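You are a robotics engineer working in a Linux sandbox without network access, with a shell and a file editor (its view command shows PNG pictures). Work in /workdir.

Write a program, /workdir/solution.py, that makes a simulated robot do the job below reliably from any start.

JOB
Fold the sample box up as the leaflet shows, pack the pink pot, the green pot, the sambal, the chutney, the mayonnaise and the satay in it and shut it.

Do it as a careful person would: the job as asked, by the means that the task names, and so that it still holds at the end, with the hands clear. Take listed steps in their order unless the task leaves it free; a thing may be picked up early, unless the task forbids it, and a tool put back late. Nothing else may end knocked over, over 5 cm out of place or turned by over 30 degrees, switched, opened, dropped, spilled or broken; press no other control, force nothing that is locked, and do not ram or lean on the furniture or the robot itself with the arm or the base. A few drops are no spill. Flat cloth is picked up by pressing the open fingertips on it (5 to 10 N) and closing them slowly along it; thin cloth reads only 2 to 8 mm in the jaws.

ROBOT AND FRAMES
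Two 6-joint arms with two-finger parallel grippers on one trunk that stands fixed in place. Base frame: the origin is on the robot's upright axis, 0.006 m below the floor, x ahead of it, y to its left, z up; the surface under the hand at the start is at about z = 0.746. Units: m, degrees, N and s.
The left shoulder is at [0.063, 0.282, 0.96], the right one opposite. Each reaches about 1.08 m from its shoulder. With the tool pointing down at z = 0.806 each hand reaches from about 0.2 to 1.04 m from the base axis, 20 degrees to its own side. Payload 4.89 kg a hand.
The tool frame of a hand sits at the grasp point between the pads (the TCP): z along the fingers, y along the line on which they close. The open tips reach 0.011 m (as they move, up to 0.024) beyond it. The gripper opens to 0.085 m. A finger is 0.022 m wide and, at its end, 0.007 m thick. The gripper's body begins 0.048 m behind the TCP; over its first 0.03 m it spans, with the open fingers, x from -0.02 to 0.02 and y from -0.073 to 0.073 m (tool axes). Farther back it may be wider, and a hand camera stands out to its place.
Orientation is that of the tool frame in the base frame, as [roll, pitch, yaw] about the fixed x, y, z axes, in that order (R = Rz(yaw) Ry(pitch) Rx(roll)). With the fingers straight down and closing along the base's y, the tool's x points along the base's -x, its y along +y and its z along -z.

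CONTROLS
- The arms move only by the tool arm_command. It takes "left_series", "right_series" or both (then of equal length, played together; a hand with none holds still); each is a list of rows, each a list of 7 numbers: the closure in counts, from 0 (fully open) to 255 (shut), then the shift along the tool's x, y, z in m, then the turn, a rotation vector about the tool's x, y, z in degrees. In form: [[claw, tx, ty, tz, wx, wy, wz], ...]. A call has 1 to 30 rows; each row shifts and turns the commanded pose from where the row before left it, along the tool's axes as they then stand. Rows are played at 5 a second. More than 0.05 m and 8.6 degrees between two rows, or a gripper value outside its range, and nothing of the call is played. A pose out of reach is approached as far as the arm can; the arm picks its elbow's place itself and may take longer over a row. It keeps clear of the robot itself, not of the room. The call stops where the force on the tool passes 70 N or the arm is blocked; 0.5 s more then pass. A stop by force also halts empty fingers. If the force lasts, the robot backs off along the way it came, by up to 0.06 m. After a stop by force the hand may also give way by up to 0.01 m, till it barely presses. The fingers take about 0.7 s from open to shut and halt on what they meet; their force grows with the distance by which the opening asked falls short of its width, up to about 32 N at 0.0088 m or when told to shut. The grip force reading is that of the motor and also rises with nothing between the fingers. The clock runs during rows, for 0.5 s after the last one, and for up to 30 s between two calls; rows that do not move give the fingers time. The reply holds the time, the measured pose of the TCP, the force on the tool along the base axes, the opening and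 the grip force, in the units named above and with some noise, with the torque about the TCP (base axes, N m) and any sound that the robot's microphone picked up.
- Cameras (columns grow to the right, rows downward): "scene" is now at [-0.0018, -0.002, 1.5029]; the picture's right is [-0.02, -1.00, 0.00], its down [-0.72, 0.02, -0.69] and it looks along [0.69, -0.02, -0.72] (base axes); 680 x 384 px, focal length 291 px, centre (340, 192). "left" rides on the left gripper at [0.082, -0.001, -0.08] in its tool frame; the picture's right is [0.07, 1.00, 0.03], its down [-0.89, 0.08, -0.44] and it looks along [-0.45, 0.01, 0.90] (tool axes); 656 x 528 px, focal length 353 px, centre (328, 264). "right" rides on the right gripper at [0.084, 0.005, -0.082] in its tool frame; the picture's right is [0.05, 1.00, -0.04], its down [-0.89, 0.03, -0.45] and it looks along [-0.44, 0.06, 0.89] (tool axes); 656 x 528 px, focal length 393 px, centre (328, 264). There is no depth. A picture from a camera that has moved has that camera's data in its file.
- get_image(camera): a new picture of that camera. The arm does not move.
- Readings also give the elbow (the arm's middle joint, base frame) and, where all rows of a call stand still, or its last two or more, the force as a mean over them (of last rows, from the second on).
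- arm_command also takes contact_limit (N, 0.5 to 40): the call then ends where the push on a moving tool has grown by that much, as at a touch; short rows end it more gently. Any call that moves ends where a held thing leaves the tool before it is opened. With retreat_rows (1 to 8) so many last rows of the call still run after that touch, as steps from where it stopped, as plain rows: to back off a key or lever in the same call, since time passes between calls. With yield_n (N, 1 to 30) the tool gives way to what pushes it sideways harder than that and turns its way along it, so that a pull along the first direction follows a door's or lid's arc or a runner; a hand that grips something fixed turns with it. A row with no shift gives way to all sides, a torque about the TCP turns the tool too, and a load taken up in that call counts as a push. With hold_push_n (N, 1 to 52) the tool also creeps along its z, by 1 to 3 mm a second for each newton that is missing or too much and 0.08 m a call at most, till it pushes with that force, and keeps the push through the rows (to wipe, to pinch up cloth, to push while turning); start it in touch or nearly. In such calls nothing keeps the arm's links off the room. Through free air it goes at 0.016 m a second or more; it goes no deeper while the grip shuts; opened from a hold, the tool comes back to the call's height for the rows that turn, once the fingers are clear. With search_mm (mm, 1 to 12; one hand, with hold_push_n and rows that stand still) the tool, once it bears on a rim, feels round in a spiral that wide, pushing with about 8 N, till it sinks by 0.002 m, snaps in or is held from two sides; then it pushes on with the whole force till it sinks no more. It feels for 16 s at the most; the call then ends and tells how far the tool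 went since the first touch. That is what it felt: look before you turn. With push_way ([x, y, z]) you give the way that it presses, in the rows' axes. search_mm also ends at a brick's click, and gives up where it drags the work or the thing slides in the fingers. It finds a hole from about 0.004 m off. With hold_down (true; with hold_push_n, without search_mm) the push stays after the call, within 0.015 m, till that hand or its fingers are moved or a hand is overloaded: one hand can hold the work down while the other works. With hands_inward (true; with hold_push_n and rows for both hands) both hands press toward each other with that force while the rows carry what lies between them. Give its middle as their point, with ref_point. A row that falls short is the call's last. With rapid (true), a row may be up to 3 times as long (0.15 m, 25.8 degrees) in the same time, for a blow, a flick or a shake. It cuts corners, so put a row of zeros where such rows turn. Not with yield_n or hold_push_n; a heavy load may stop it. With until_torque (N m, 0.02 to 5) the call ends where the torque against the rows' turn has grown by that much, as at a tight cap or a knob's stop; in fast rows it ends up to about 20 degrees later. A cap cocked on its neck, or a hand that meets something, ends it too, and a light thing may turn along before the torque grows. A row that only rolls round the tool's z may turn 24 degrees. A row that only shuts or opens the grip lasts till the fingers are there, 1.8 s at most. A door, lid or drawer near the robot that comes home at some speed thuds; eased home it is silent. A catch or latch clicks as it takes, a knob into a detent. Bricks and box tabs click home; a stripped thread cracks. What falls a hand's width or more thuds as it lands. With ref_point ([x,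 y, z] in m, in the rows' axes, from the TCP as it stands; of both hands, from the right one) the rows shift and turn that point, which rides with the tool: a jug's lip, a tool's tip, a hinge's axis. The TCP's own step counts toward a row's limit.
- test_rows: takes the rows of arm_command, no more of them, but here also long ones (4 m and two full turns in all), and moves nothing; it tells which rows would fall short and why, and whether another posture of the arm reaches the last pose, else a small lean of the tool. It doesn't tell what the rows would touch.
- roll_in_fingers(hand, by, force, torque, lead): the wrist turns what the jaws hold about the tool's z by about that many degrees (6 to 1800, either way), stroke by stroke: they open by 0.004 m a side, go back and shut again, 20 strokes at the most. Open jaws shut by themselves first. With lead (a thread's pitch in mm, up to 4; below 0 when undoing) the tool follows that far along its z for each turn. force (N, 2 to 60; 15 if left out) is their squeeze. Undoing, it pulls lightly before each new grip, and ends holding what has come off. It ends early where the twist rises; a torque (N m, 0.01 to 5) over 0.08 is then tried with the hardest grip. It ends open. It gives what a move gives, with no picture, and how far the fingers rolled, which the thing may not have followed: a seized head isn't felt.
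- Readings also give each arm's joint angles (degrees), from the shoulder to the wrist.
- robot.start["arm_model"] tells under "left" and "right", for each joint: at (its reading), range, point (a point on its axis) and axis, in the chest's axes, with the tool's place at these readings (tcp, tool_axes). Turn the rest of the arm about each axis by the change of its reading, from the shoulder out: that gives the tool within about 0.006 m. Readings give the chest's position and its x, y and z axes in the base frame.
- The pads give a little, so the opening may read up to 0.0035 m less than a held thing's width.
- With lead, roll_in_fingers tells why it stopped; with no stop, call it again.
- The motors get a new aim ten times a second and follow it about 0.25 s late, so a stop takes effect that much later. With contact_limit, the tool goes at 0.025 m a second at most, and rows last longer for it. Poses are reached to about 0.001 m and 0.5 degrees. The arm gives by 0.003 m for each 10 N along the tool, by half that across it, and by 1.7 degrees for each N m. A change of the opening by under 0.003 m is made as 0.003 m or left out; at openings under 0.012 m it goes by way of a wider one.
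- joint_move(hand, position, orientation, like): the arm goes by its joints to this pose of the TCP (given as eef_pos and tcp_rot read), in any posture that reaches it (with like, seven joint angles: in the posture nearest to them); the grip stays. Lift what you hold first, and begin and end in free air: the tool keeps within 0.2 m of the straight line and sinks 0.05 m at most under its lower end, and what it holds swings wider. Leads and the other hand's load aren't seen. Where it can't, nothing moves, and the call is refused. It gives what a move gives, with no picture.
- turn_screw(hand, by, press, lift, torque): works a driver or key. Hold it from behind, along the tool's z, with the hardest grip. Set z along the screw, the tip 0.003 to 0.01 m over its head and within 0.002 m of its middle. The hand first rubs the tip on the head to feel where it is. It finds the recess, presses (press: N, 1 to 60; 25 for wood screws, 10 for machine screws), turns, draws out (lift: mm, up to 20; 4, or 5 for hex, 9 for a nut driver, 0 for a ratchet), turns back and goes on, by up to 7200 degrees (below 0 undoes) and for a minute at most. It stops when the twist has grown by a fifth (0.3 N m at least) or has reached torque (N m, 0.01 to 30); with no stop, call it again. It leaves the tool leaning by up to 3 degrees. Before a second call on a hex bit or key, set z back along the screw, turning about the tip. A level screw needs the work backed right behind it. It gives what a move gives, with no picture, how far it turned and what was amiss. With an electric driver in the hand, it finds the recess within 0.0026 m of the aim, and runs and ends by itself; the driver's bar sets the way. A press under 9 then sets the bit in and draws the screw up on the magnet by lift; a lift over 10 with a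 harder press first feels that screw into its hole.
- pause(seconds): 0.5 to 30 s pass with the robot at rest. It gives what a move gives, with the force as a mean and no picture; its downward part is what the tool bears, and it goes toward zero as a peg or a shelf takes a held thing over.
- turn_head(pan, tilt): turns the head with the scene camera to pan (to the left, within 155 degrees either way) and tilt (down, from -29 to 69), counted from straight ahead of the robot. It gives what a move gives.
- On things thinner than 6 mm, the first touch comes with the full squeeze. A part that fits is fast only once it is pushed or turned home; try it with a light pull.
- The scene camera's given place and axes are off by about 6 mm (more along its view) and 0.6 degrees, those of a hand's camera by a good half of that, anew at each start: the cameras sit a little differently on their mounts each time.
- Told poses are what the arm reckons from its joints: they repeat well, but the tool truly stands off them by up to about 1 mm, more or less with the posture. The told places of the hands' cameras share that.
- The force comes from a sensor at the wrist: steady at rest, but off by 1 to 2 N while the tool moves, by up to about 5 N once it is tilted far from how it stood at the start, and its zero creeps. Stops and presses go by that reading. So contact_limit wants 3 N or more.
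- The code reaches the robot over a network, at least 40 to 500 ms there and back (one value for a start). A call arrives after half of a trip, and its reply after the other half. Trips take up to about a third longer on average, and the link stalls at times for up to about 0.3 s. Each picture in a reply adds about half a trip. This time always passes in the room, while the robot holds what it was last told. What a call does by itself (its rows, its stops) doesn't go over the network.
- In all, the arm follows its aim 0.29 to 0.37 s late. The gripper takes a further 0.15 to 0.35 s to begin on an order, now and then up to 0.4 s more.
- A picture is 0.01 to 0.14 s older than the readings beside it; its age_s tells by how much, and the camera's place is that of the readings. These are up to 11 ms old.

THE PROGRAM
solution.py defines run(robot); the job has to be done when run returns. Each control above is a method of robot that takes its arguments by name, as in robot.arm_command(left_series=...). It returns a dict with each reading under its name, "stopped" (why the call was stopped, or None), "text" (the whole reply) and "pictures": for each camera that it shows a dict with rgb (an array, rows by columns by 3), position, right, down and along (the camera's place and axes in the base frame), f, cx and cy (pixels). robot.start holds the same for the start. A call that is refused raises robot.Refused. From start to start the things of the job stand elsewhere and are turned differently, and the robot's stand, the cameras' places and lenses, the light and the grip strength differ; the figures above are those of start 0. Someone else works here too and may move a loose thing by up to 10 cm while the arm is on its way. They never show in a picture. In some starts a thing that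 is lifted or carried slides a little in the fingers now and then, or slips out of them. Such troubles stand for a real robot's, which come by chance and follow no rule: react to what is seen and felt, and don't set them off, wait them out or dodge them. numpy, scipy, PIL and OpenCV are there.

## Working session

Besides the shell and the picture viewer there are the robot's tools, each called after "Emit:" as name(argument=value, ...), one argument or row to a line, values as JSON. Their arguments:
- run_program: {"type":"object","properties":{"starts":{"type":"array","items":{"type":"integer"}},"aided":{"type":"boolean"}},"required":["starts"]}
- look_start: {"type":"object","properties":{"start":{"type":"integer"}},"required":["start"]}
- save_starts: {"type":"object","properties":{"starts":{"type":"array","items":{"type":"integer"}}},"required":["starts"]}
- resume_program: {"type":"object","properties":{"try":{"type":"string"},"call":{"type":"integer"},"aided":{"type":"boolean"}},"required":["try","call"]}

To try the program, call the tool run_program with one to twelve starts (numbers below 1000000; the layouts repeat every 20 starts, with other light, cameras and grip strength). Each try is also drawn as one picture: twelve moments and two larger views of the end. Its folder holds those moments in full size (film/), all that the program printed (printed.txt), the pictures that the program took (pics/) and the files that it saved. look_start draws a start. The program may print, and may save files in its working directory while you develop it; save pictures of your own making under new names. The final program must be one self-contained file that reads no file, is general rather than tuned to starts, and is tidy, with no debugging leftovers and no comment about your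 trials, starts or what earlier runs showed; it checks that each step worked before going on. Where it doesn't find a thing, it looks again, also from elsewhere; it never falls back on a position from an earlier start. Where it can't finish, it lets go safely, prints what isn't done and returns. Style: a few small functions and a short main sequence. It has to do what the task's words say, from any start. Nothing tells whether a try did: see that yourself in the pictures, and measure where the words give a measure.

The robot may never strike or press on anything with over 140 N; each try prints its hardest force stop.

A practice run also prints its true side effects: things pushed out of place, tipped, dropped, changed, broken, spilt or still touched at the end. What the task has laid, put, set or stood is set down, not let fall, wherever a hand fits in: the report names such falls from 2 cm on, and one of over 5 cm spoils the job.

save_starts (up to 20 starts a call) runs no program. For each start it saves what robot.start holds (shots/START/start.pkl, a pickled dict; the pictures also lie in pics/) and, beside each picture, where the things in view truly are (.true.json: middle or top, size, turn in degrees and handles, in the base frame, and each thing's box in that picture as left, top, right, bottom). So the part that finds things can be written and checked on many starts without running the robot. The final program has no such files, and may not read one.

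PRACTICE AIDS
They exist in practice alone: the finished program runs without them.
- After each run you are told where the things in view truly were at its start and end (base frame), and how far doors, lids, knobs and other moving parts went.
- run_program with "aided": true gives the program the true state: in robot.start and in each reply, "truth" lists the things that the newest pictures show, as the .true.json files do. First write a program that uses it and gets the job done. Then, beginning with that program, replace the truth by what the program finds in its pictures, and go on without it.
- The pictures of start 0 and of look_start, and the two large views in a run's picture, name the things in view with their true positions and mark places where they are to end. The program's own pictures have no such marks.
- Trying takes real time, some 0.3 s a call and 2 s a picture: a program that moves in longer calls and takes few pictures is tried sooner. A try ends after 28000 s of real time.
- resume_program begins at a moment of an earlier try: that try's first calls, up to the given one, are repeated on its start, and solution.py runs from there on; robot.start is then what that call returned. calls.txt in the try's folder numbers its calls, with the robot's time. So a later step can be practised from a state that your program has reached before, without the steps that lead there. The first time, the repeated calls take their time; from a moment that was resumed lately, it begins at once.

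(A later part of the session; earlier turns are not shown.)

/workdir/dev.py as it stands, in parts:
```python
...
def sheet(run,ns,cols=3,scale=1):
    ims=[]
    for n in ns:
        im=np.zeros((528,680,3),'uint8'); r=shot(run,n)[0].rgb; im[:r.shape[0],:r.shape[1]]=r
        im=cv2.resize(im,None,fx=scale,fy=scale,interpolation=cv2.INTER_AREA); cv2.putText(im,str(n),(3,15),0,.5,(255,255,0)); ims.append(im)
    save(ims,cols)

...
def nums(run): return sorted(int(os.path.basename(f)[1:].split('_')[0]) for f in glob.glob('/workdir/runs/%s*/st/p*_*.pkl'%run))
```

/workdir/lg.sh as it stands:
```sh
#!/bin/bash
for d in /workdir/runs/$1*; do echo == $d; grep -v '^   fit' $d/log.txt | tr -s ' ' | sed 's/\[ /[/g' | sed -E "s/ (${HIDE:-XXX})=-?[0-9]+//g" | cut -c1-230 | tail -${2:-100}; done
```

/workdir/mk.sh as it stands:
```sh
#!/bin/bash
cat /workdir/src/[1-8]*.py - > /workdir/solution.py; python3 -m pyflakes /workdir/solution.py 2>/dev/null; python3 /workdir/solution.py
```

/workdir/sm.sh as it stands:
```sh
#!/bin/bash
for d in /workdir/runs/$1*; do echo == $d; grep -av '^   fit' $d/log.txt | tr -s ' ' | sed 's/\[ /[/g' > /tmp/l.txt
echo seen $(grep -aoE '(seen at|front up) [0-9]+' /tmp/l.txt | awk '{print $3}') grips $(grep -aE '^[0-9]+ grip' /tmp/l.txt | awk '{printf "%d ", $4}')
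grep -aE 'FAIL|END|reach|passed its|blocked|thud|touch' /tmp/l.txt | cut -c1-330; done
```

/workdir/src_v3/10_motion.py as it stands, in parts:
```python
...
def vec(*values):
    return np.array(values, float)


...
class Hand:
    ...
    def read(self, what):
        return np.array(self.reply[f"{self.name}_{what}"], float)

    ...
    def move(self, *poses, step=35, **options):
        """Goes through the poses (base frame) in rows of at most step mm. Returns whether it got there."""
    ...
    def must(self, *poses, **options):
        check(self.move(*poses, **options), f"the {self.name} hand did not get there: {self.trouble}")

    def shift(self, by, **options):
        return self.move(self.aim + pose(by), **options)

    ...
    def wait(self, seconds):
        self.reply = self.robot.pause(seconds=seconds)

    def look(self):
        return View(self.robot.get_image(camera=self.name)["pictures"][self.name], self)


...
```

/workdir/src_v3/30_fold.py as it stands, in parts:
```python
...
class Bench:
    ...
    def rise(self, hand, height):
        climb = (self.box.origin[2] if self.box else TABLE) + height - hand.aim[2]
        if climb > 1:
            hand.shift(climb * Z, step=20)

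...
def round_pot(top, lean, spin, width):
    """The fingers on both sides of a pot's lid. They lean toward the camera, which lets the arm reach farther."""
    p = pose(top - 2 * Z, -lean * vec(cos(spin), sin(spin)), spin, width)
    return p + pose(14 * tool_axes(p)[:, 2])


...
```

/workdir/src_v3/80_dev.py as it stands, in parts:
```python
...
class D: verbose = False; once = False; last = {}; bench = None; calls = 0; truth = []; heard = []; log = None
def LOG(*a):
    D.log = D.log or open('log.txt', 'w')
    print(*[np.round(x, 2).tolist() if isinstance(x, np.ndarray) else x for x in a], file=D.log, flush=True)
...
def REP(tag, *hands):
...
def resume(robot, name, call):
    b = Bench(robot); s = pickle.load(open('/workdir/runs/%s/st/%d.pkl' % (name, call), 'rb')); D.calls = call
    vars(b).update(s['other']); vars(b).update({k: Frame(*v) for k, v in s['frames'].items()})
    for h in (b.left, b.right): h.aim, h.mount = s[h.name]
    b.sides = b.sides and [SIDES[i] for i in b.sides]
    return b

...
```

Emit:
run_program(
  starts=[109,110,111,112,114,115],
  aided=true,
)

```text
start 109: the program ran to its end; ended at 1178 s after 495 calls; force stops 0; side effects: none; picture: runs/060_start109/film.png
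truly, at the start (base frame, m): sample box middle [0.585, 0.188, 0.737], turned 94.0 degrees; pink pot middle [0.775, -0.099, 0.751], turned 98.0 degrees; sample box inside top [0.583, 0.188, 0.738], turned 94.0 degrees; green pot middle [0.936, -0.169, 0.751], turned -15.0 degrees; sambal middle [0.555, -0.123, 0.751], turned 173.0 degrees; chutney middle [0.56, -0.026, 0.751], turned -95.0 degrees; mayonnaise middle [0.816, -0.003, 0.751], turned -1.0 degrees; satay middle [0.648, -0.011, 0.751], turned -173.0 degrees; top rail middle [0.683, -0.257, 0.741], turned -11.0 degrees; top rail middle [0.682, -0.197, 0.741], turned -7.0 degrees; sample box right front ear middle [0.682, 0.318, 0.737], turned to -0.0 degrees (shut 90.0, open 0.0); sample box inner wall middle [0.737, 0.198, 0.737], turned to 0.0 degrees (shut 90.0, open 0.0); sample box wall top middle [0.713, 0.197, 0.737], turned to -0.0 degrees (shut 90.0, open 0.0); sample box front wall middle [0.688, 0.195, 0.737], turned to -0.0 degrees (shut 90.0, open 0.0); peg cap middle [0.793, -0.373, 0.743], turned 79.0 degrees; sample box right side middle [0.576, 0.311, 0.737], turned to 0.0 degrees (shut 90.0, open 0.0)
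truly, at the end (base frame, m): sample box inside top [0.576, 0.147, 0.738], turned 4.0 degrees; rack frame middle [0.62, -0.46, 0.763], turned -104.0 degrees; sample box back wall middle [0.571, 0.228, 0.759], turned to 88.7 degrees (shut 90.0, open 0.0); sample box left lid wing middle [0.481, 0.143, 0.76], turned to 95.6 degrees (shut 90.0, open 0.0); sample box left side middle [0.475, 0.139, 0.759], turned to 89.5 degrees (shut 90.0, open 0.0); sample box lid middle [0.576, 0.152, 0.777], turned to 93.8 degrees (shut 90.0, open 0.0); top rail middle [0.683, -0.257, 0.741], turned -11.0 degrees
truly, parts that move: sample box right front ear turns from 90 (shut) to 0 (open) degrees: -0 at the start, -11.2 to 138.1 on the way, 89.5 at the end; sample box inner wall turns from 90 (shut) to 0 (open) degrees: 0 at the start, -0.9 to 108.6 on the way, 87 at the end; sample box wall top turns from 90 (shut) to 0 (open) degrees: -0 at the start, -0 to 97.8 on the way, 92.1 at the end; sample box front wall turns from 90 (shut) to 0 (open) degrees: -0 at the start, -0 to 92.4 on the way, 89.3 at the end; sample box right side turns from 90 (shut) to 0 (open) degrees: 0 at the start, 0 to 139.7 on the way, 89.4 at the end; sample box right back ear turns from 90 (shut) to 0 (open) degrees: 0 at the start, -11.2 to 156.3 on the way, 89.6 at the end; sample box right lid wing turns from 90 (shut) to 0 (open) degrees: 0 at the start, 0 to 156.2 on the way, 92.7 at the end; sample box back wall turns from 90 (shut) to 0 (open) degrees: -0 at the start, -0.1 to 90.9 on the way, 88.7 at the end
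pack a pot: a pot is not under the hand

start 110: the program ran to its end; ended at 1100 s after 468 calls; force stops 0; side effects: none; picture: runs/060_start110/film.png
truly, at the start (base frame, m): sample box middle [0.626, 0.285, 0.742], turned 0.0 degrees; pink pot middle [0.64, 0.012, 0.756], turned 134.0 degrees; sample box inside top [0.626, 0.286, 0.743], turned 0.0 degrees; green pot middle [0.804, -0.11, 0.756], turned 94.0 degrees; sambal middle [0.718, 0.014, 0.756], turned 57.0 degrees; chutney middle [0.837, -0.043, 0.756], turned 19.0 degrees; mayonnaise middle [0.536, 0.079, 0.756], turned 83.0 degrees; satay middle [0.642, -0.055, 0.756], turned 85.0 degrees; top rail middle [0.668, -0.215, 0.747], turned 0.0 degrees; top rail middle [0.603, -0.143, 0.747], turned -8.0 degrees; sample box back wall middle [0.626, 0.388, 0.742], turned to -0.0 degrees (shut 90.0, open 0.0); sample box right back ear middle [0.749, 0.387, 0.742], turned to 0.0 degrees (shut 90.0, open 0.0); sample box lid middle [0.626, 0.486, 0.742], turned to 0.0 degrees (shut 90.0, open 0.0); peg cap middle [0.801, -0.303, 0.748], turned 77.0 degrees; sample box right side middle [0.749, 0.285, 0.742], turned to 0.0 degrees (shut 90.0, open 0.0); sample box right lid wing middle [0.74, 0.489, 0.742], turned to 0.0 degrees (shut 90.0, open 0.0)
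truly, at the end (base frame, m): sample box inside top [0.575, 0.244, 0.743], turned 5.0 degrees; sample box left back ear middle [0.492, 0.314, 0.764], turned to 89.4 degrees (shut 90.0, open 0.0); sample box back wall middle [0.569, 0.324, 0.764], turned to 88.1 degrees (shut 90.0, open 0.0); sample box left lid wing middle [0.479, 0.239, 0.765], turned to 93.7 degrees (shut 90.0, open 0.0); sample box left side middle [0.474, 0.234, 0.764], turned to 89.5 degrees (shut 90.0, open 0.0); sample box lid middle [0.575, 0.248, 0.782], turned to 94.3 degrees (shut 90.0, open 0.0); rack frame middle [0.629, -0.421, 0.768], turned -86.0 degrees; sample box wall top middle [0.581, 0.164, 0.785], turned to 92.4 degrees (shut 90.0, open 0.0); sample box lid flap middle [0.581, 0.172, 0.761], turned to 85.3 degrees (shut 90.0, open 0.0); sample box inner wall middle [0.581, 0.167, 0.764], turned to 86.7 degrees (shut 90.0, open 0.0); sample box right side middle [0.677, 0.25, 0.764], turned to 89.5 degrees (shut 90.0, open 0.0); sample box front wall middle [0.582, 0.16, 0.764], turned to 89.3 degrees (shut 90.0, open 0.0)
truly, parts that move: sample box back wall turns from 90 (shut) to 0 (open) degrees: -0 at the start, -0.1 to 91.4 on the way, 88.1 at the end; sample box right back ear turns from 90 (shut) to 0 (open) degrees: 0 at the start, -7.1 to 155 on the way, 89.4 at the end; sample box lid turns from 90 (shut) to 0 (open) degrees: 0 at the start, -0.1 to 94.3 on the way, 94.3 at the end; sample box right side turns from 90 (shut) to 0 (open) degrees: 0 at the start, 0 to 137.8 on the way, 89.5 at the end; sample box right lid wing turns from 90 (shut) to 0 (open) degrees: 0 at the start, 0 to 157.4 on the way, 93.5 at the end; sample box left back ear turns from 90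 (shut) to 0 (open) degrees: 0 at the start, -12 to 151.3 on the way, 89.4 at the end; sample box left lid wing turns from 90 (shut) to 0 (open) degrees: 0 at the start, 0 to 157.7 on the way, 93.7 at the end; sample box left side turns from 90 (shut) to 0 (open) degrees: 0 at the start, 0 to 140.1 on the way, 89.5 at the end

start 111: the program ran to its end; ended at 1203 s after 502 calls; force stops 0; side effects: none; picture: runs/060_start111/film.png
truly, at the start (base frame, m): sample box middle [0.695, 0.145, 0.735], turned -3.0 degrees; pink pot middle [0.724, -0.188, 0.747], turned -114.0 degrees; sample box inside top [0.695, 0.146, 0.736], turned -3.0 degrees; green pot middle [0.954, -0.121, 0.747], turned -28.0 degrees; sambal middle [0.8, -0.067, 0.747], turned 168.0 degrees; chutney middle [0.818, -0.175, 0.747], turned -112.0 degrees; mayonnaise middle [0.592, -0.049, 0.747], turned 59.0 degrees; satay middle [0.619, -0.187, 0.747], turned -36.0 degrees; sample box left back ear middle [0.577, 0.253, 0.735], turned to 0.0 degrees (shut 90.0, open 0.0); sample box left side middle [0.572, 0.151, 0.735], turned to 0.0 degrees (shut 90.0, open 0.0); sample box left lid wing middle [0.591, 0.354, 0.735], turned to 0.0 degrees (shut 90.0, open 0.0); sample box back wall middle [0.7, 0.248, 0.735], turned to -0.0 degrees (shut 90.0, open 0.0); sample box left front ear middle [0.567, 0.045, 0.735], turned to -0.0 degrees (shut 90.0, open 0.0); sample box lid middle [0.705, 0.346, 0.735], turned to 0.0 degrees (shut 90.0, open 0.0); top rail middle [0.808, -0.227, 0.739], turned 6.0 degrees; sample box front wall middle [0.69, 0.041, 0.735], turned to -0.0 degrees (shut 90.0, open 0.0)
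truly, at the end (base frame, m): sample box inside top [0.577, 0.114, 0.736], turned 4.0 degrees; sample box back wall middle [0.572, 0.194, 0.756], turned to 89.4 degrees (shut 90.0, open 0.0); sample box left lid wing middle [0.482, 0.109, 0.758], turned to 95.1 degrees (shut 90.0, open 0.0); sample box left side middle [0.476, 0.105, 0.756], turned to 89.4 degrees (shut 90.0, open 0.0); sample box lid middle [0.577, 0.117, 0.774], turned to 93.0 degrees (shut 90.0, open 0.0)
truly, parts that move: sample box left back ear turns from 90 (shut) to 0 (open) degrees: 0 at the start, -14.2 to 155.3 on the way, 89.5 at the end; sample box left side turns from 90 (shut) to 0 (open) degrees: 0 at the start, 0 to 141.1 on the way, 89.4 at the end; sample box left lid wing turns from 90 (shut) to 0 (open) degrees: 0 at the start, 0 to 159.9 on the way, 95.1 at the end; sample box back wall turns from 90 (shut) to 0 (open) degrees: -0 at the start, -0.1 to 91.5 on the way, 89.4 at the end; sample box left front ear turns from 90 (shut) to 0 (open) degrees: -0 at the start, -14.2 to 140.2 on the way, 89.5 at the end; sample box lid turns from 90 (shut) to 0 (open) degrees: 0 at the start, -0.1 to 93 on the way, 93 at the end; sample box front wall turns from 90 (shut) to 0 (open) degrees: -0 at the start, -0 to 90.7 on the way, 89.3 at the end; sample box inner wall turns from 90 (shut) to 0 (open) degrees: 0 at the start, -0.1 to 111.5 on the way, 87.6 at the end
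pack a pot: the right hand did not get there: stopped in row 6 (right hand): the held thing left the tool; the commanded pose is now the measured one

start 112: the program ran to its end; ended at 1285 s after 498 calls; force stops 0; side effects: none; picture: runs/060_start112/film.png
truly, at the start (base frame, m): sample box middle [0.664, 0.212, 0.739], turned 125.0 degrees; pink pot middle [0.888, -0.088, 0.752], turned -72.0 degrees; sample box inside top [0.663, 0.211, 0.741], turned 125.0 degrees; green pot middle [0.55, -0.141, 0.752], turned -129.0 degrees; sambal middle [0.815, -0.107, 0.752], turned 18.0 degrees; chutney middle [0.706, -0.082, 0.752], turned 147.0 degrees; mayonnaise middle [0.571, -0.05, 0.752], turned -165.0 degrees; satay middle [0.813, 0.002, 0.752], turned -91.0 degrees; sample box right front ear middle [0.681, 0.373, 0.739], turned to -0.0 degrees (shut 90.0, open 0.0); sample box front wall middle [0.749, 0.271, 0.739], turned to -0.0 degrees (shut 90.0, open 0.0); sample box wall top middle [0.77, 0.285, 0.739], turned to -0.0 degrees (shut 90.0, open 0.0); sample box inner wall middle [0.79, 0.299, 0.739], turned to 0.0 degrees (shut 90.0, open 0.0); sample box right side middle [0.594, 0.314, 0.739], turned to 0.0 degrees (shut 90.0, open 0.0); leaflet middle [0.955, 0.274, 0.87], turned -80.0 degrees; sample box left front ear middle [0.82, 0.171, 0.739], turned to -0.0 degrees (shut 90.0, open 0.0); sample box right back ear middle [0.51, 0.255, 0.739], turned to 0.0 degrees (shut 90.0, open 0.0)
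truly, at the end (base frame, m): sample box inside top [0.573, 0.12, 0.741], turned 4.0 degrees; sample box back wall middle [0.568, 0.2, 0.761], turned to 87.2 degrees (shut 90.0, open 0.0); sample box left lid wing middle [0.476, 0.116, 0.762], turned to 90.7 degrees (shut 90.0, open 0.0); sample box lid middle [0.573, 0.125, 0.779], turned to 95.2 degrees (shut 90.0, open 0.0); sample box left side middle [0.472, 0.111, 0.761], turned to 89.6 degrees (shut 90.0, open 0.0)
truly, parts that move: sample box right front ear turns from 90 (shut) to 0 (open) degrees: -0 at the start, -9.5 to 139.1 on the way, 89.5 at the end; sample box front wall turns from 90 (shut) to 0 (open) degrees: -0 at the start, -0 to 90.7 on the way, 89.3 at the end; sample box wall top turns from 90 (shut) to 0 (open) degrees: -0 at the start, -0 to 98 on the way, 92.8 at the end; sample box inner wall turns from 90 (shut) to 0 (open) degrees: 0 at the start, -0.5 to 111.8 on the way, 86.2 at the end; sample box right side turns from 90 (shut) to 0 (open) degrees: 0 at the start, 0 to 138.9 on the way, 89.2 at the end; sample box left front ear turns from 90 (shut) to 0 (open) degrees: -0 at the start, -8.1 to 137 on the way, 89.5 at the end; sample box right back ear turns from 90 (shut) to 0 (open) degrees: 0 at the start, -9.5 to 152.7 on the way, 89.4 at the end; sample box right lid wing turns from 90 (shut) to 0 (open) degrees: 0 at the start, 0 to 153.8 on the way, 90.6 at the end
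shut the lid: the left hand did not get there: stopped in row 8 (left hand): the force on the tool changed by as much as was asked; the commanded pose now lies on the row's line, as far along as the tool got

start 114: the program ran to its end; ended at 865 s after 359 calls; force stops 0; side effects: none; picture: runs/060_start114/film.png
truly, at the start (base frame, m): sample box middle [0.672, 0.161, 0.75], turned 1.0 degrees; pink pot middle [0.822, -0.095, 0.763], turned -72.0 degrees; sample box inside top [0.672, 0.162, 0.751], turned 1.0 degrees; green pot middle [0.902, -0.114, 0.763], turned 157.0 degrees; sambal middle [0.643, -0.106, 0.763], turned 38.0 degrees; chutney middle [0.565, -0.148, 0.763], turned -83.0 degrees; mayonnaise middle [0.915, 0.03, 0.763], turned 127.0 degrees; satay middle [0.731, -0.077, 0.763], turned -164.0 degrees; sample box back wall middle [0.67, 0.264, 0.75], turned to -0.0 degrees (shut 90.0, open 0.0); sample box lid middle [0.669, 0.362, 0.75], turned to 0.0 degrees (shut 90.0, open 0.0); sample box right back ear middle [0.793, 0.265, 0.75], turned to 0.0 degrees (shut 90.0, open 0.0); sample box right lid wing middle [0.782, 0.366, 0.75], turned to 0.0 degrees (shut 90.0, open 0.0); sample box left lid wing middle [0.555, 0.363, 0.75], turned to 0.0 degrees (shut 90.0, open 0.0); sample box left back ear middle [0.547, 0.261, 0.75], turned to 0.0 degrees (shut 90.0, open 0.0); sample box lid flap middle [0.667, 0.455, 0.75], turned to 0.0 degrees (shut 90.0, open 0.0); sample box right side middle [0.795, 0.163, 0.75], turned to 0.0 degrees (shut 90.0, open 0.0)
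truly, at the end (base frame, m): sample box middle [0.573, 0.111, 0.75], turned 4.0 degrees; pink pot middle [0.822, -0.095, 0.763], turned -72.0 degrees; sample box inside top [0.573, 0.113, 0.751], turned 4.0 degrees; green pot middle [0.902, -0.114, 0.763], turned 157.0 degrees; sambal middle [0.643, -0.106, 0.763], turned 38.0 degrees; chutney middle [0.565, -0.148, 0.763], turned -83.0 degrees; mayonnaise middle [0.912, 0.124, 0.763], turned 124.0 degrees; satay middle [0.731, -0.077, 0.763], turned -164.0 degrees; sample box lid flap middle [0.558, 0.328, 0.903], turned to 62.4 degrees (shut 90.0, open 0.0); sample box left lid wing middle [0.466, 0.263, 0.847], turned to 94.0 degrees (shut 90.0, open 0.0); sample box lid middle [0.561, 0.279, 0.833], turned to 0.0 degrees (shut 90.0, open 0.0); sample box right lid wing middle [0.658, 0.276, 0.847], turned to 92.2 degrees (shut 90.0, open 0.0); sample box left back ear middle [0.49, 0.185, 0.771], turned to 87.0 degrees (shut 90.0, open 0.0); sample box back wall middle [0.566, 0.208, 0.765], turned to 44.0 degrees (shut 90.0, open 0.0); sample box right back ear middle [0.644, 0.195, 0.771], turned to 88.8 degrees (shut 90.0, open 0.0); sample box left side middle [0.471, 0.104, 0.771], turned to 89.3 degrees (shut 90.0, open 0.0)
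truly, parts that move: sample box back wall turns from 90 (shut) to 0 (open) degrees: -0 at the start, -0.1 to 91.5 on the way, 44 at the end; sample box lid turns from 90 (shut) to 0 (open) degrees: 0 at the start, 0 to 0.5 on the way, 0 at the end; sample box right back ear turns from 90 (shut) to 0 (open) degrees: 0 at the start, -3.6 to 155.2 on the way, 88.8 at the end; sample box right lid wing turns from 90 (shut) to 0 (open) degrees: 0 at the start, 0 to 155.3 on the way, 92.2 at the end; sample box left lid wing turns from 90 (shut) to 0 (open) degrees: 0 at the start, 0 to 158.1 on the way, 94 at the end; sample box left back ear turns from 90 (shut) to 0 (open) degrees: 0 at the start, -12.3 to 151.3 on the way, 87 at the end; sample box lid flap turns from 90 (shut) to 0 (open) degrees: 0 at the start, 0 to 106.8 on the way, 62.4 at the end; sample box right side turns from 90 (shut) to 0 (open) degrees: 0 at the start, 0 to 136.1 on the way, 89.3 at the end
pack a pot: a pot is not under the hand
pack a pot: a pot is not under the hand
pack a pot: a pot is not under the hand
pack a pot: a pot is not under the hand
Not done: pack a pot, pack a pot, pack a pot, pack a pot, pack a pot, pack a pot, count the pots, shut the lid

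start 115: the program ran to its end; ended at 1109 s after 461 calls; force stops 0; side effects: none; picture: runs/060_start115/film.png
truly, at the start (base frame, m): sample box middle [0.701, 0.205, 0.746], turned -6.0 degrees; pink pot middle [0.623, -0.031, 0.759], turned 102.0 degrees; sample box inside top [0.701, 0.206, 0.748], turned -6.0 degrees; green pot middle [0.466, -0.078, 0.759], turned 58.0 degrees; sambal middle [0.959, -0.146, 0.759], turned -157.0 degrees; chutney middle [0.704, -0.072, 0.759], turned -63.0 degrees; mayonnaise middle [0.771, -0.117, 0.759], turned 37.0 degrees; satay middle [0.575, -0.116, 0.759], turned -3.0 degrees; sample box left side middle [0.578, 0.217, 0.746], turned to 0.0 degrees (shut 90.0, open 0.0); sample box left back ear middle [0.588, 0.319, 0.746], turned to 0.0 degrees (shut 90.0, open 0.0); sample box left front ear middle [0.568, 0.112, 0.746], turned to -0.0 degrees (shut 90.0, open 0.0); sample box back wall middle [0.711, 0.308, 0.746], turned to -0.0 degrees (shut 90.0, open 0.0); sample box front wall middle [0.691, 0.102, 0.746], turned to -0.0 degrees (shut 90.0, open 0.0); sample box left lid wing middle [0.607, 0.419, 0.746], turned to 0.0 degrees (shut 90.0, open 0.0); sample box wall top middle [0.688, 0.077, 0.746], turned to -0.0 degrees (shut 90.0, open 0.0); sample box inner wall middle [0.686, 0.053, 0.746], turned to 0.0 degrees (shut 90.0, open 0.0)
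truly, at the end (base frame, m): sample box inside top [0.576, 0.117, 0.748], turned 4.0 degrees; rack frame middle [0.667, -0.458, 0.773], turned -102.0 degrees; sample box back wall middle [0.57, 0.197, 0.768], turned to 88.6 degrees (shut 90.0, open 0.0); sample box left lid wing middle [0.48, 0.112, 0.769], turned to 95.1 degrees (shut 90.0, open 0.0); sample box left side middle [0.474, 0.108, 0.768], turned to 89.5 degrees (shut 90.0, open 0.0); sample box lid middle [0.575, 0.121, 0.786], turned to 93.8 degrees (shut 90.0, open 0.0)
truly, parts that move: sample box left side turns from 90 (shut) to 0 (open) degrees: 0 at the start, 0 to 141.3 on the way, 89.5 at the end; sample box left back ear turns from 90 (shut) to 0 (open) degrees: 0 at the start, -14.6 to 155.2 on the way, 89.6 at the end; sample box left front ear turns from 90 (shut) to 0 (open) degrees: -0 at the start, -14.6 to 137.8 on the way, 89.5 at the end; sample box back wall turns from 90 (shut) to 0 (open) degrees: -0 at the start, -0.1 to 90.6 on the way, 88.6 at the end; sample box front wall turns from 90 (shut) to 0 (open) degrees: -0 at the start, -0 to 90.6 on the way, 89.3 at the end; sample box left lid wing turns from 90 (shut) to 0 (open) degrees: 0 at the start, 0 to 160 on the way, 95.1 at the end; sample box wall top turns from 90 (shut) to 0 (open) degrees: -0 at the start, -0 to 97.8 on the way, 91.9 at the end; sample box inner wall turns from 90 (shut) to 0 (open) degrees: 0 at the start, 0 to 108.9 on the way, 87.1 at the end
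```

```bash
cd /workdir && ./sm.sh 060
```

```text
== /workdir/runs/060_start109
seen 84 85 90 90 72 92 51 39 64 98 94 90 grips 34 35 34 21 4 4
330 FAIL pack_a_pot: a pot is not under the hand l[-127 282 315] w0.0 F[0 0 0] r[230 -166 59] w66.8 F[-1 0 0] e[0 -1 0]
END BW=89 FW=90 IW=87 LBE=88 LFE=90 LLW=96 LS=88 L=93 LF=87 RBE=90 RFE=90 RLW=93 RS=90 WT=92 [59.0, -32.0, 19.0] [59.0, 31.0, 19.0] [-59.0, -31.0, 19.0] [0.0, -31.0, 19.0] [3.0, 35.0, 19.0] [-62.0, 32.0, 19.0]
== /workdir/runs/060_start110
seen 84 82 88 90 78 74 51 39 64 96 95 90 grips 3 3 4 3 12 4
59 == sight_in_the_right_hand e[0 -1 0] right hand out of reach, approached as far as the arm can: row 8 (row 8: joint 3 at its end (1 is at the shoulder); short by 0.009 m and 3.0 degrees)
304 == pack_a_pot e[0 1 0] right hand out of reach, approached as far as the arm can: row 8 (row 8: joint 3 at its end (1 is at the shoulder); short by 0.008 m and 0.0 degrees)
END BW=88 FW=90 IW=87 LBE=89 LFE=91 LLW=94 LS=89 L=94 LF=86 RBE=89 RFE=91 RLW=94 RS=89 WT=92 [-60.0, 33.0, 19.0] [1.0, 34.0, 19.0] [60.0, -34.0, 19.0] [60.0, 32.0, 19.0] [1.0, -32.0, 19.0] [-60.0, -35.0, 19.0]
== /workdir/runs/060_start111
seen 84 83 90 88 74 70 51 39 64 96 96 89 grips 4 3 4 4 84 3 4
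412 FAIL pack_a_pot: the right hand did not get there: stopped in row 6 (right hand): the held thing left the tool; the commanded pose is now the measured one l[-50 191 306] w60.1 F[-1 -1 0] r[0 -163 69] w50.8 F[0 1 -1] may[-2. -163. 14.] t0 e[-1 0 0] stopped in row 3 (right hand): the held thing left the tool; the commanded pos
END BW=90 FW=90 IW=89 LBE=89 LFE=90 LLW=95 LS=89 L=92 LF=87 RBE=89 RFE=90 RLW=94 RS=89 WT=92 [-55.0, 35.0, 17.0] [63.0, 34.0, 17.0] [4.0, 32.0, 17.0] [64.0, -31.0, 17.0] [5.0, -31.0, 17.0] [-56.0, -32.0, 17.0]
== /workdir/runs/060_start112
seen 82 82 92 88 78 72 54 40 64 93 94 89 grips 3 3 3 3 3 3
461 FAIL shut_the_lid: the left hand did not get there: stopped in row 8 (left hand): the force on the tool changed by as much as was asked; the commanded pose now lies on t l[-1 -9 68] w0.0 F[1 1 2] r[2 -81 45] w0.0 F[1 -4 14] chu[-59. 37. 17.] t0 gre[-59. -28. 17.] t0 may[1. -28. 17.] t0 pin[63. 38. 17.] t0 sam[61. -28. 17.] t
END BW=88 FW=89 IW=86 LBE=89 LFE=90 LLW=92 LS=89 L=95 LF=85 RBE=88 RFE=89 RLW=91 RS=89 WT=93 [63.0, 37.0, 17.0] [-59.0, -29.0, 17.0] [61.0, -29.0, 17.0] [-58.0, 37.0, 17.0] [2.0, -28.0, 17.0] [2.0, 37.0, 17.0]
== /workdir/runs/060_start114
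seen 84 81 88 90 76 76 53 39 64 96 94 grips
297 hover (35, 45) [911.5 124. 778. ] [] r[345 -5 62] w66.0 F[0 -1 0] e[1 0 0] right hand out of reach, approached as far as the arm can: row 4 (row 4: joint 3 at its end (1 is at the shoulder); short by 0.009 m and 2.0 degrees)
297 FAIL pack_a_pot: a pot is not under the hand l[-120 319 301] w0.0 F[-1 0 0] r[345 -5 62] w66.0 F[0 -1 0] e[1 0 0]
307 hover (35, 45) [912. 124.5 778. ] [] r[347 -7 63] w67.3 F[0 -1 0] e[2 0 0] right hand out of reach, approached as far as the arm can: row 20 (row 20: joint 3 at its end (1 is at the shoulder); short by 0.01 m and 0.0 degrees)
312 hover (35, 45) [911. 123.5 778. ] [] r[346 -7 61] w66.0 F[0 -1 -1] e[2 0 0] right hand out of reach, approached as far as the arm can: row 4 (row 4: joint 3 at its end (1 is at the shoulder); short by 0.009 m and 2.0 degrees)
317 hover (35, 45) [911.5 124. 778. ] [] r[347 -7 61] w65.3 F[0 -2 0] e[2 0 0] right hand out of reach, approached as far as the arm can: row 4 (row 4: joint 3 at its end (1 is at the shoulder); short by 0.009 m and 2.0 degrees)
317 FAIL pack_a_pot: a pot is not under the hand l[-117 320 301] w0.0 F[-1 0 0] r[347 -7 61] w65.3 F[0 -2 0] e[2 0 0]
327 hover (35, 45) [912. 124.5 778. ] [] r[346 -5 63] w66.3 F[0 -1 0] e[1 0 0] right hand out of reach, approached as far as the arm can: row 20 (row 20: joint 3 at its end (1 is at the shoulder); short by 0.01 m and 0.0 degrees)
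332 hover (35, 45) [911. 123.5 778. ] [] r[345 -6 62] w65.7 F[0 -1 0] e[1 0 0] right hand out of reach, approached as far as the arm can: row 4 (row 4: joint 3 at its end (1 is at the shoulder); short by 0.012 m and 3.0 degrees)
337 hover (35, 45) [911.5 124. 778. ] [] r[346 -6 60] w65.7 F[0 -2 0] e[1 0 0] right hand out of reach, approached as far as the arm can: row 4 (row 4: joint 3 at its end (1 is at the shoulder); short by 0.009 m and 2.0 degrees)
337 FAIL pack_a_pot: a pot is not under the hand l[-119 319 302] w0.0 F[-1 0 0] r[346 -6 60] w65.7 F[0 -2 0] e[1 0 0]
347 hover (35, 45) [912. 124.5 778. ] [] r[347 -3 62] w64.7 F[-1 -2 -1] e[1 0 0] right hand out of reach, approached as far as the arm can: row 20 (row 20: joint 3 at its end (1 is at the shoulder); short by 0.01 m and 0.0 degrees)
352 hover (35, 45) [912.5 125. 778. ] [] r[347 -4 62] w66.0 F[0 -1 -1] e[1 0 0] right hand out of reach, approached as far as the arm can: row 4 (row 4: joint 3 at its end (1 is at the shoulder); short by 0.012 m and 3.0 degrees)
357 hover (35, 45) [911.5 124. 778. ] [] r[346 -4 62] w65.3 F[-1 -2 -1] e[1 0 0] right hand out of reach, approached as far as the arm can: row 4 (row 4: joint 3 at its end (1 is at the shoulder); short by 0.013 m and 3.0 degrees)
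357 FAIL pack_a_pot: a pot is not under the hand l[-119 319 301] w0.0 F[-1 0 0] r[346 -4 62] w65.3 F[-1 -2 -1] e[1 0 0]
END BW=44 FW=90 IW=88 LBE=87 LFE=91 LLW=94 LS=89 LF=62 RBE=89 RFE=91 RLW=92 RS=89 WT=91 [235.0, -222.0, 15.0] [314.0, -247.0, 15.0] [56.0, -221.0, 15.0] [-25.0, -257.0, 15.0] [340.0, -10.0, 15.0] [146.0, -198.0, 15.0]
== /workdir/runs/060_start115
seen 84 84 92 92 78 72 51 39 65 97 95 89 grips 13 3 3 4 4 4
END BW=89 FW=90 IW=87 LBE=90 LFE=90 LLW=95 LS=90 L=94 LF=86 RBE=90 RFE=90 RLW=93 RS=89 WT=92 [-58.0, 34.0, 18.0] [-59.0, -32.0, 18.0] [60.0, 31.0, 18.0] [61.0, -32.0, 18.0] [3.0, 36.0, 18.0] [3.0, -31.0, 18.0]
```

```bash
cd /workdir && ./lg.sh 060_start109 400 | grep -aE 'hover|grip|down' | cut -c1-200; ./lg.sh 060_start111 400 | grep -aE 'hover|grip|down|FAIL' | cut -c1-200;  grep -a FAIL runs/060_start111/log.txt; ./lg.sh 060_start112 18 | cut -c1-230; python3 - <<'E'
from dev import *
print([n for n in nums('060_start114') if n>270],[n for n in nums('060_start109') if 270<n<360])
sheet('060_start114',[n for n in nums('060_start114') if n>275][:9],3,.7)
E
```

```text
292 hover (7, 45) [936. -169.5 764.8] [[0. 0. 0.]] r[341 -339 61] w66.8 F[-1 0 -1] e[1 -1 0]
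302 grip 48 34.0 r[342 -339 16] w50.0 F[-1 -1 0] e[1 -1 0]
307 down r[62 34 19] w50.0 F[-1 -1 0] gre[59. 32. 19.] t0 e[0 1 0]
320 hover (0, 45) [816. -3. 764.8] [] r[231 -165 58] w66.8 F[-1 -1 0] e[0 -1 0]
325 hover (0, 45) [816.5 -2.5 764.8] [] r[230 -165 58] w65.6 F[-1 -1 0] e[0 -1 0]
330 hover (0, 45) [815.5 -3.5 764.8] [] r[230 -166 59] w66.8 F[-1 0 0] e[0 -1 0]
340 hover (0, 45) [816. -3. 764.8] [[-1.5 -1.5 0. ]] r[230 -164 58] w66.4 F[-1 0 0] e[-1 1 0]
346 grip 48 35.1 r[228 -166 13] w50.4 F[-1 -1 -1] e[-1 1 0]
351 down r[2 34 17] w50.4 F[-1 -1 0] may[3. 35. 19.] t0 e[-1 0 0]
364 hover (0, 45) [775.5 -99. 764.8] [[-1.5 0. 0. ]] r[182 -259 58] w66.0 F[-1 -1 0] e[0 -1 0]
371 grip 48 34.1 r[180 -259 14] w50.0 F[-1 -1 0] e[0 -1 0]
376 down r[60 -32 16] w50.0 F[-1 0 0] pin[60. -31. 19.] t0 e[0 1 0]
389 hover (0, 45) [648. -10.5 764.8] [[0. -1.5 0. ]] r[61 -161 59] w66.8 F[-1 0 0] e[0 -1 0]
396 grip 48 21.4 r[61 -162 14] w50.0 F[0 0 -1] e[0 -1 0]
401 down r[-61 34 17] w50.0 F[-1 0 0] e[0 2 0] sat[-62. 34. 19.] t0
414 hover (0, 45) [561. -25.5 764.8] [[-1.5 -1.5 0. ]] r[-27 -170 59] w66.0 F[-1 -1 -1] e[0 -1 0]
421 grip 48 4.4 r[-29 -173 14] w49.6 F[-1 0 0] e[0 -1 0] stopped in row 9 (right hand): the held thing left the tool; the commanded pose is now the measured one
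426 down r[0 -32 17] w49.6 F[-1 -1 0] chu[-0. -31. 19.] t0 e[-1 0 0]
439 hover (0, 45) [555. -123. 764.8] [[0. 0. 0.]] r[-39 -269 61] w66.8 F[-1 0 -1] e[0 -1 0]
449 grip 47 4.6 r[-39 -268 14] w49.2 F[-1 0 0] e[0 -1 0] stopped in row 9 (right hand): the held thing left the tool; the commanded pose is now the measured one stopped in row 9 (right hand): the held
454 down r[-60 -32 17] w49.2 F[0 -1 0] sam[-59. -31. 19.] t0 e[-1 0 0]
482 lid down l[0 -14 47] w0.0 F[-6 2 27] e[0 0 0] BW=89 L=93 LF=87
289 hover (14, 45) [952.5 -121.5 763.2] [[0. 0. 0.]] r[360 -258 59] w65.7 F[0 1 0] e[-1 0 0]
307 grip 42 4.8 r[360 -258 14] w44.4 F[1 1 0] e[-1 0 0]
312 down r[63 37 17] w44.4 F[1 1 1] gre[61. 35. 17.] t0 e[-1 0 0] IW=89
325 hover (0, 45) [798. -67.5 763.2] [[0. 0. 0.]] r[207 -195 59] w66.4 F[0 0 0] e[-1 0 0]
332 grip 42 3.4 r[207 -195 14] w43.3 F[1 0 0] e[-1 0 0]
337 down r[1 33 17] w43.3 F[0 0 1] sam[1. 33. 17.] t0 e[-1 0 0]
350 hover (0, 45) [816. -175.5 763.2] [[0. 0. 0.]] r[216 -304 59] w66.4 F[0 1 0] e[-1 0 0]
356 grip 42 4.3 r[216 -304 14] w44.0 F[0 0 0] e[-1 0 0]
361 down r[60 -32 17] w44.0 F[0 1 1] chu[61. -30. 17.] t0 e[-1 0 0]
374 hover (0, 45) [723. -189. 763.2] [[0. 0. 0.]] r[122 -311 60] w66.4 F[0 1 0] e[-1 0 0]
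380 grip 43 4.2 r[122 -311 14] w44.4 F[0 0 0] e[-1 0 0]
385 down r[-60 34 17] w44.4 F[0 1 0] pin[-58. 35. 17.] t0 e[-1 0 0]
398 hover (0, 45) [589.5 -49.5 763.2] [[0. 0. 0.]] r[0 -162 58] w65.9 F[0 1 0] e[-1 0 0]
407 grip 41 84.0 r[0 -162 13] w44.0 F[0 0 0] may[0. -162. 14.] t0 e[-1 0 0] stopped in row 9 (right hand): the held thing left the tool; the commanded pose is now the measured one
412 FAIL pack_a_pot: the right hand did not get there: stopped in row 6 (right hand): the held thing left the tool; the commanded pose is now the measured one l[-50 191 306] w60.1 F[-1 -1 0] r[0 -163 
424 hover (0, 45) [586.5 -51. 763.2] [[0. 0. 0.]] r[-4 -164 58] w65.7 F[1 1 0] e[-1 0 0]
431 grip 42 3.7 r[-4 -164 13] w43.5 F[0 1 -1] e[-1 0 0]
436 down r[0 -32 15] w43.5 F[0 0 0] may[2. -30. 17.] t0 e[-1 0 0]
449 hover (0, 45) [616.5 -187.5 763.2] [[1.5 0. 0. ]] r[18 -302 58] w65.9 F[0 0 -1] e[-1 0 0]
456 grip 42 4.1 r[20 -302 13] w43.5 F[0 1 -1] e[-1 0 0]
461 down r[-59 -32 16] w43.5 F[0 1 0] e[-1 0 0] sat[-59. -31. 17.] t0
489 lid down l[0 -13 47] w0.0 F[-6 2 25] e[2 -1 0] L=92 LF=88
412 FAIL pack_a_pot: the right hand did not get there: stopped in row 6 (right hand): the held thing left the tool; the commanded pose is now the measured one l[-50 191 306] w60.1 F[-1 -1  0] r[   0 -163   69] w50.8 F[ 0  1 -1]  may[  -2. -163.   14.] t0 e[-1  0  0] stopped in row 3 (right hand): the held thing left the tool; the commanded pose is now the measured one stopped in row 3 (right hand): the held thing left the tool; the commanded pose is now the measured one stopped in row 6 (right hand): the held thing left the tool; the commanded pose is now the measured one
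== /workdir/runs/060_start112
441 == pack_a_pot e[1 0 0]
443 counted e[1 0 0]
443 == count_the_pots e[1 0 0]
451 hold r[0 -79 46] w0.0 F[-1 0 15] e[0 1 0]
456 up l[-1 92 144] w0.0 F[1 1 1] e[0 0 0] L=5
457 lid 69 l[0 -3 85] w0.0 F[0 0 3] e[0 0 0] L=65
459 horn r[1 -80 45] w0.0 F[-3 -6 11] e[0 0 0] L=63 LF=96
461 FAIL shut_the_lid: the left hand did not get there: stopped in row 8 (left hand): the force on the tool changed by as much as was asked; the commanded pose now lies on t l[-1 -9 68] w0.0 F[1 1 2] r[2 -81 45] w0.0 F[1 -4 14] ch
472 hold r[0 -80 45] w0.0 F[1 0 14] chu[-59. 36. 17.] t0 may[1. -29. 17.] t0 e[0 1 0]
477 up l[1 92 143] w0.0 F[0 1 2] e[1 0 0]
478 lid 69 l[0 -3 84] w0.0 F[1 0 1] e[1 0 0]
480 horn r[0 -80 45] w0.0 F[-1 -6 13] chu[-58. 37. 17.] t0 gre[-59. -29. 17.] t0 may[2. -28. 17.] t0 pin[63. 37. 17.] t0 sam[61. -29. 17.] t0 e[0 2 0] LF=93 sat[2. 37. 17.] t0
482 lid 81 l[1 -12 59] w0.0 F[0 2 6] e[0 2 0] L=88 LF=90
485 lid down l[1 -14 46] w0.0 F[-5 1 27] e[1 2 0] BW=88 L=95 LF=85
489 seat r[-1 -74 44] w0.0 F[-8 -6 35] e[1 2 0] FW=91 IW=86 WT=93
497 lid seen at 89, 1 pots e[1 2 0] FW=89
497 == shut_the_lid e[1 2 0]
END BW=88 FW=89 IW=86 LBE=89 LFE=90 LLW=92 LS=89 L=95 LF=85 RBE=88 RFE=89 RLW=91 RS=89 WT=93 [63.0, 37.0, 17.0] [-59.0, -29.0, 17.0] [61.0, -29.0, 17.0] [-58.0, 37.0, 17.0] [2.0, -28.0, 17.0] [2.0, 37.0, 17.0]
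[273, 281, 283, 285, 287, 290, 292, 295, 297, 301, 303, 305, 307, 310, 312, 315, 317, 321, 323, 325, 327, 330, 332, 335, 337, 341, 343, 345, 347, 350, 352, 355, 357] [278, 286, 288, 290, 292, 304, 312, 314, 316, 318, 320, 323, 325, 328, 330, 334, 336, 338, 340, 348, 356, 358]
```

View /workdir/v/a.png

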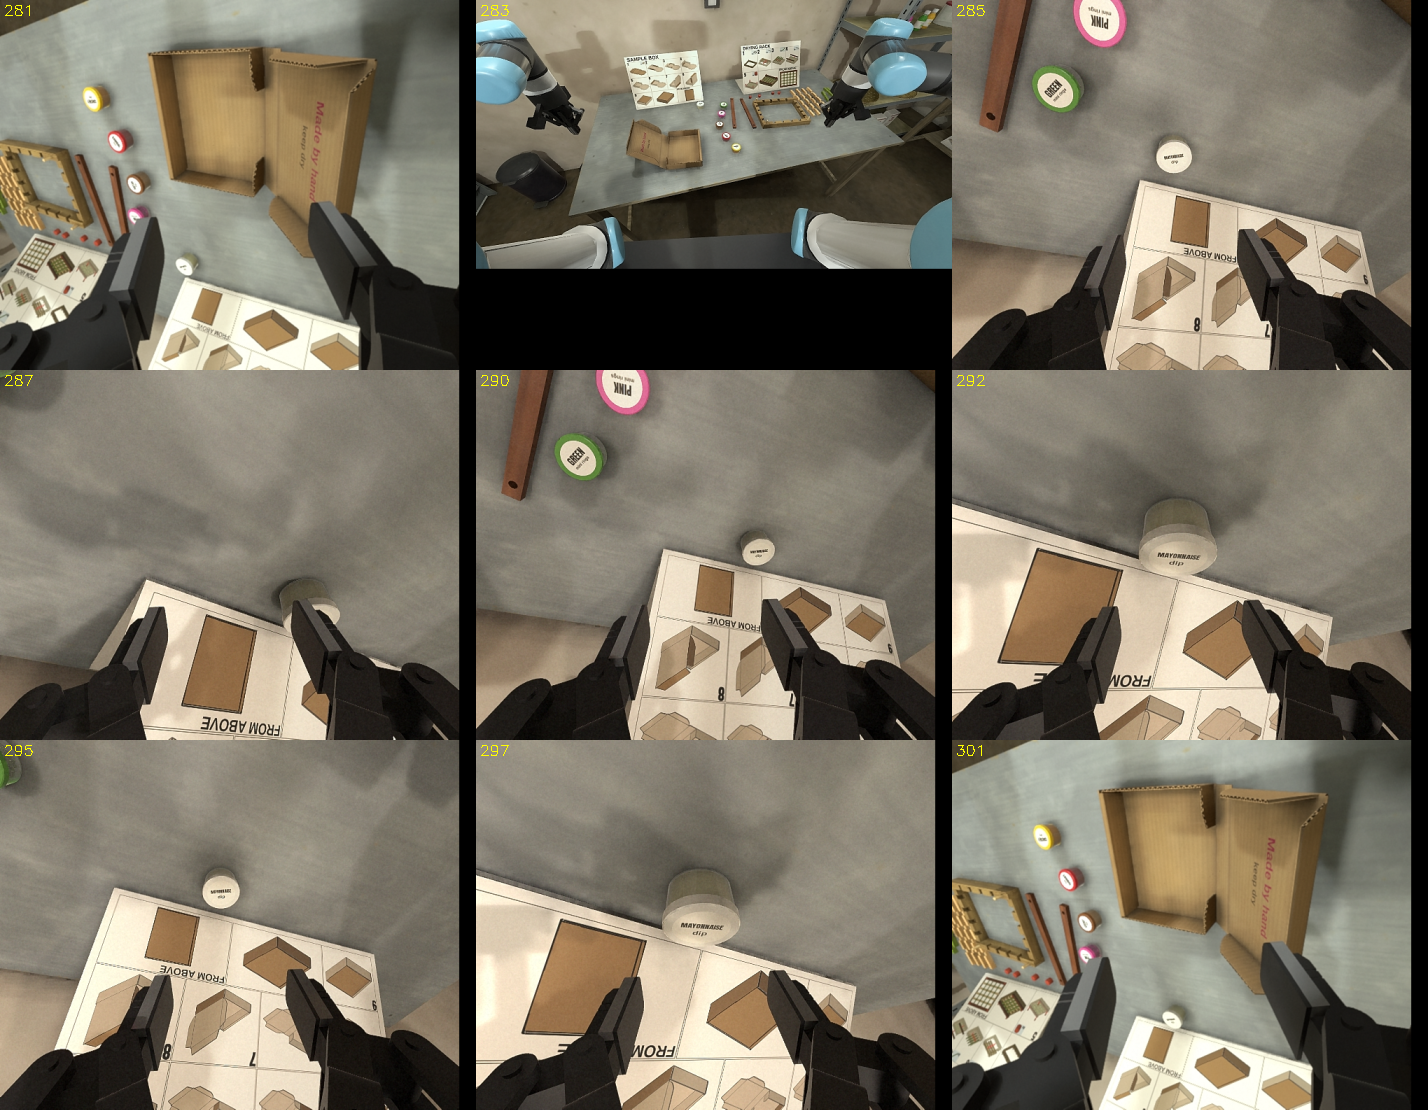

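```bash
cd /workdir && ./mk.sh <<'E'
def run(robot):
    b=resume(robot,"060_start109",364)
    hand=b.right; grasp=(0,45)
    def g(*ws):
        hand.move(*[vec(*hand.aim[:6], w) for w in ws for _ in range(5)])
        return "%.1f:%.1f:%.1f%s"%(ws[-1],hand.width(),hand.read("grip_force"),'!'*len(D.heard))
    for pot,limits in ((vec(774,-99,764.8),(30,30,1,1)),(vec(559.5,-27,764.8),(1,1,30)),(vec(555,-123,764.8),(1,30))):
      for rep,limit in enumerate(limits):
        hand.must(round_pot(pot + 60 * Z, *grasp, 66))
        hand.must(round_pot(pot + 25 * Z, *grasp, 66), round_pot(pot, *grasp, 66), step=5, contact_limit=6)
        o=[]
        for width in np.arange(50.5-rep*.17, 46, -.34):
            o.append(g(width+4,width)); D.heard=[]
            if hand.read("grip_force")>limit: break
        LOG(*o)
        if limit<5:
            hand.shift(50*Z,step=10); hand.shift(60*Y,step=18); hand.shift(-60*Y,step=18); hand.wait(10); hand.look()
            REP("up %.1f"%hand.read("grip_force"),hand)
            hand.shift(-52*Z,step=4,contact_limit=4)
        g(66); b.rise(hand,80); hand.look(); REP('free')
E
```

```text
(no output)
```

Emit:
resume_program(
  try="060_start109",
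  call=364,
  aided=true,
)

```text
start 109: the program ran to its end; ended at 1259 s after 142 calls; force stops 0; side effects: none; picture: runs/061_start109/film.png
truly, at the start (base frame, m): sample box middle [0.585, 0.188, 0.737], turned 94.0 degrees; pink pot middle [0.775, -0.099, 0.751], turned 98.0 degrees; sample box inside top [0.583, 0.188, 0.738], turned 94.0 degrees; green pot middle [0.936, -0.169, 0.751], turned -15.0 degrees; sambal middle [0.555, -0.123, 0.751], turned 173.0 degrees; chutney middle [0.56, -0.026, 0.751], turned -95.0 degrees; mayonnaise middle [0.816, -0.003, 0.751], turned -1.0 degrees; satay middle [0.648, -0.011, 0.751], turned -173.0 degrees; top rail middle [0.683, -0.257, 0.741], turned -11.0 degrees; top rail middle [0.682, -0.197, 0.741], turned -7.0 degrees; sample box right front ear middle [0.682, 0.318, 0.737], turned to -0.0 degrees (shut 90.0, open 0.0); sample box inner wall middle [0.737, 0.198, 0.737], turned to 0.0 degrees (shut 90.0, open 0.0); sample box wall top middle [0.713, 0.197, 0.737], turned to -0.0 degrees (shut 90.0, open 0.0); sample box front wall middle [0.688, 0.195, 0.737], turned to -0.0 degrees (shut 90.0, open 0.0); peg cap middle [0.793, -0.373, 0.743], turned 79.0 degrees; sample box right side middle [0.576, 0.311, 0.737], turned to 0.0 degrees (shut 90.0, open 0.0)
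truly, at the end (base frame, m): sample box middle [0.576, 0.146, 0.737], turned 4.0 degrees; pink pot middle [0.774, -0.097, 0.751], turned 101.0 degrees; sample box inside top [0.575, 0.147, 0.738], turned 4.0 degrees; green pot middle [0.633, 0.181, 0.754], turned -10.0 degrees; sambal middle [0.555, -0.122, 0.751], turned 172.0 degrees; chutney middle [0.56, -0.025, 0.751], turned -97.0 degrees; mayonnaise middle [0.577, 0.181, 0.754], turned 4.0 degrees; satay middle [0.648, -0.011, 0.751], turned -173.0 degrees; top rail middle [0.682, -0.197, 0.741], turned -7.0 degrees; sample box wall top middle [0.581, 0.067, 0.78], turned to 91.1 degrees (shut 90.0, open 0.0); sample box front wall middle [0.581, 0.064, 0.759], turned to 89.3 degrees (shut 90.0, open 0.0); sample box left front ear middle [0.507, 0.062, 0.759], turned to 89.5 degrees (shut 90.0, open 0.0); top rail middle [0.683, -0.257, 0.741], turned -11.0 degrees; sample box inner wall middle [0.581, 0.071, 0.759], turned to 88.0 degrees (shut 90.0, open 0.0); sample box right front ear middle [0.655, 0.073, 0.759], turned to 89.5 degrees (shut 90.0, open 0.0); sample box lid flap middle [0.561, 0.362, 0.89], turned to 62.5 degrees (shut 90.0, open 0.0)
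truly, parts that move: sample box right front ear turns from 90 (shut) to 0 (open) degrees: -0 at the start, -11.2 to 138.1 on the way, 89.5 at the end; sample box inner wall turns from 90 (shut) to 0 (open) degrees: 0 at the start, -0.9 to 108.6 on the way, 88 at the end; sample box wall top turns from 90 (shut) to 0 (open) degrees: -0 at the start, -0 to 97.8 on the way, 91.1 at the end; sample box front wall turns from 90 (shut) to 0 (open) degrees: -0 at the start, -0 to 92.4 on the way, 89.3 at the end; sample box right side turns from 90 (shut) to 0 (open) degrees: 0 at the start, 0 to 139.7 on the way, 89.4 at the end; sample box right back ear turns from 90 (shut) to 0 (open) degrees: 0 at the start, -11.2 to 156.3 on the way, 89.6 at the end; sample box right lid wing turns from 90 (shut) to 0 (open) degrees: 0 at the start, 0 to 156.2 on the way, 92.7 at the end; sample box back wall turns from 90 (shut) to 0 (open) degrees: -0 at the start, -0.1 to 90.9 on the way, 44.1 at the end
```

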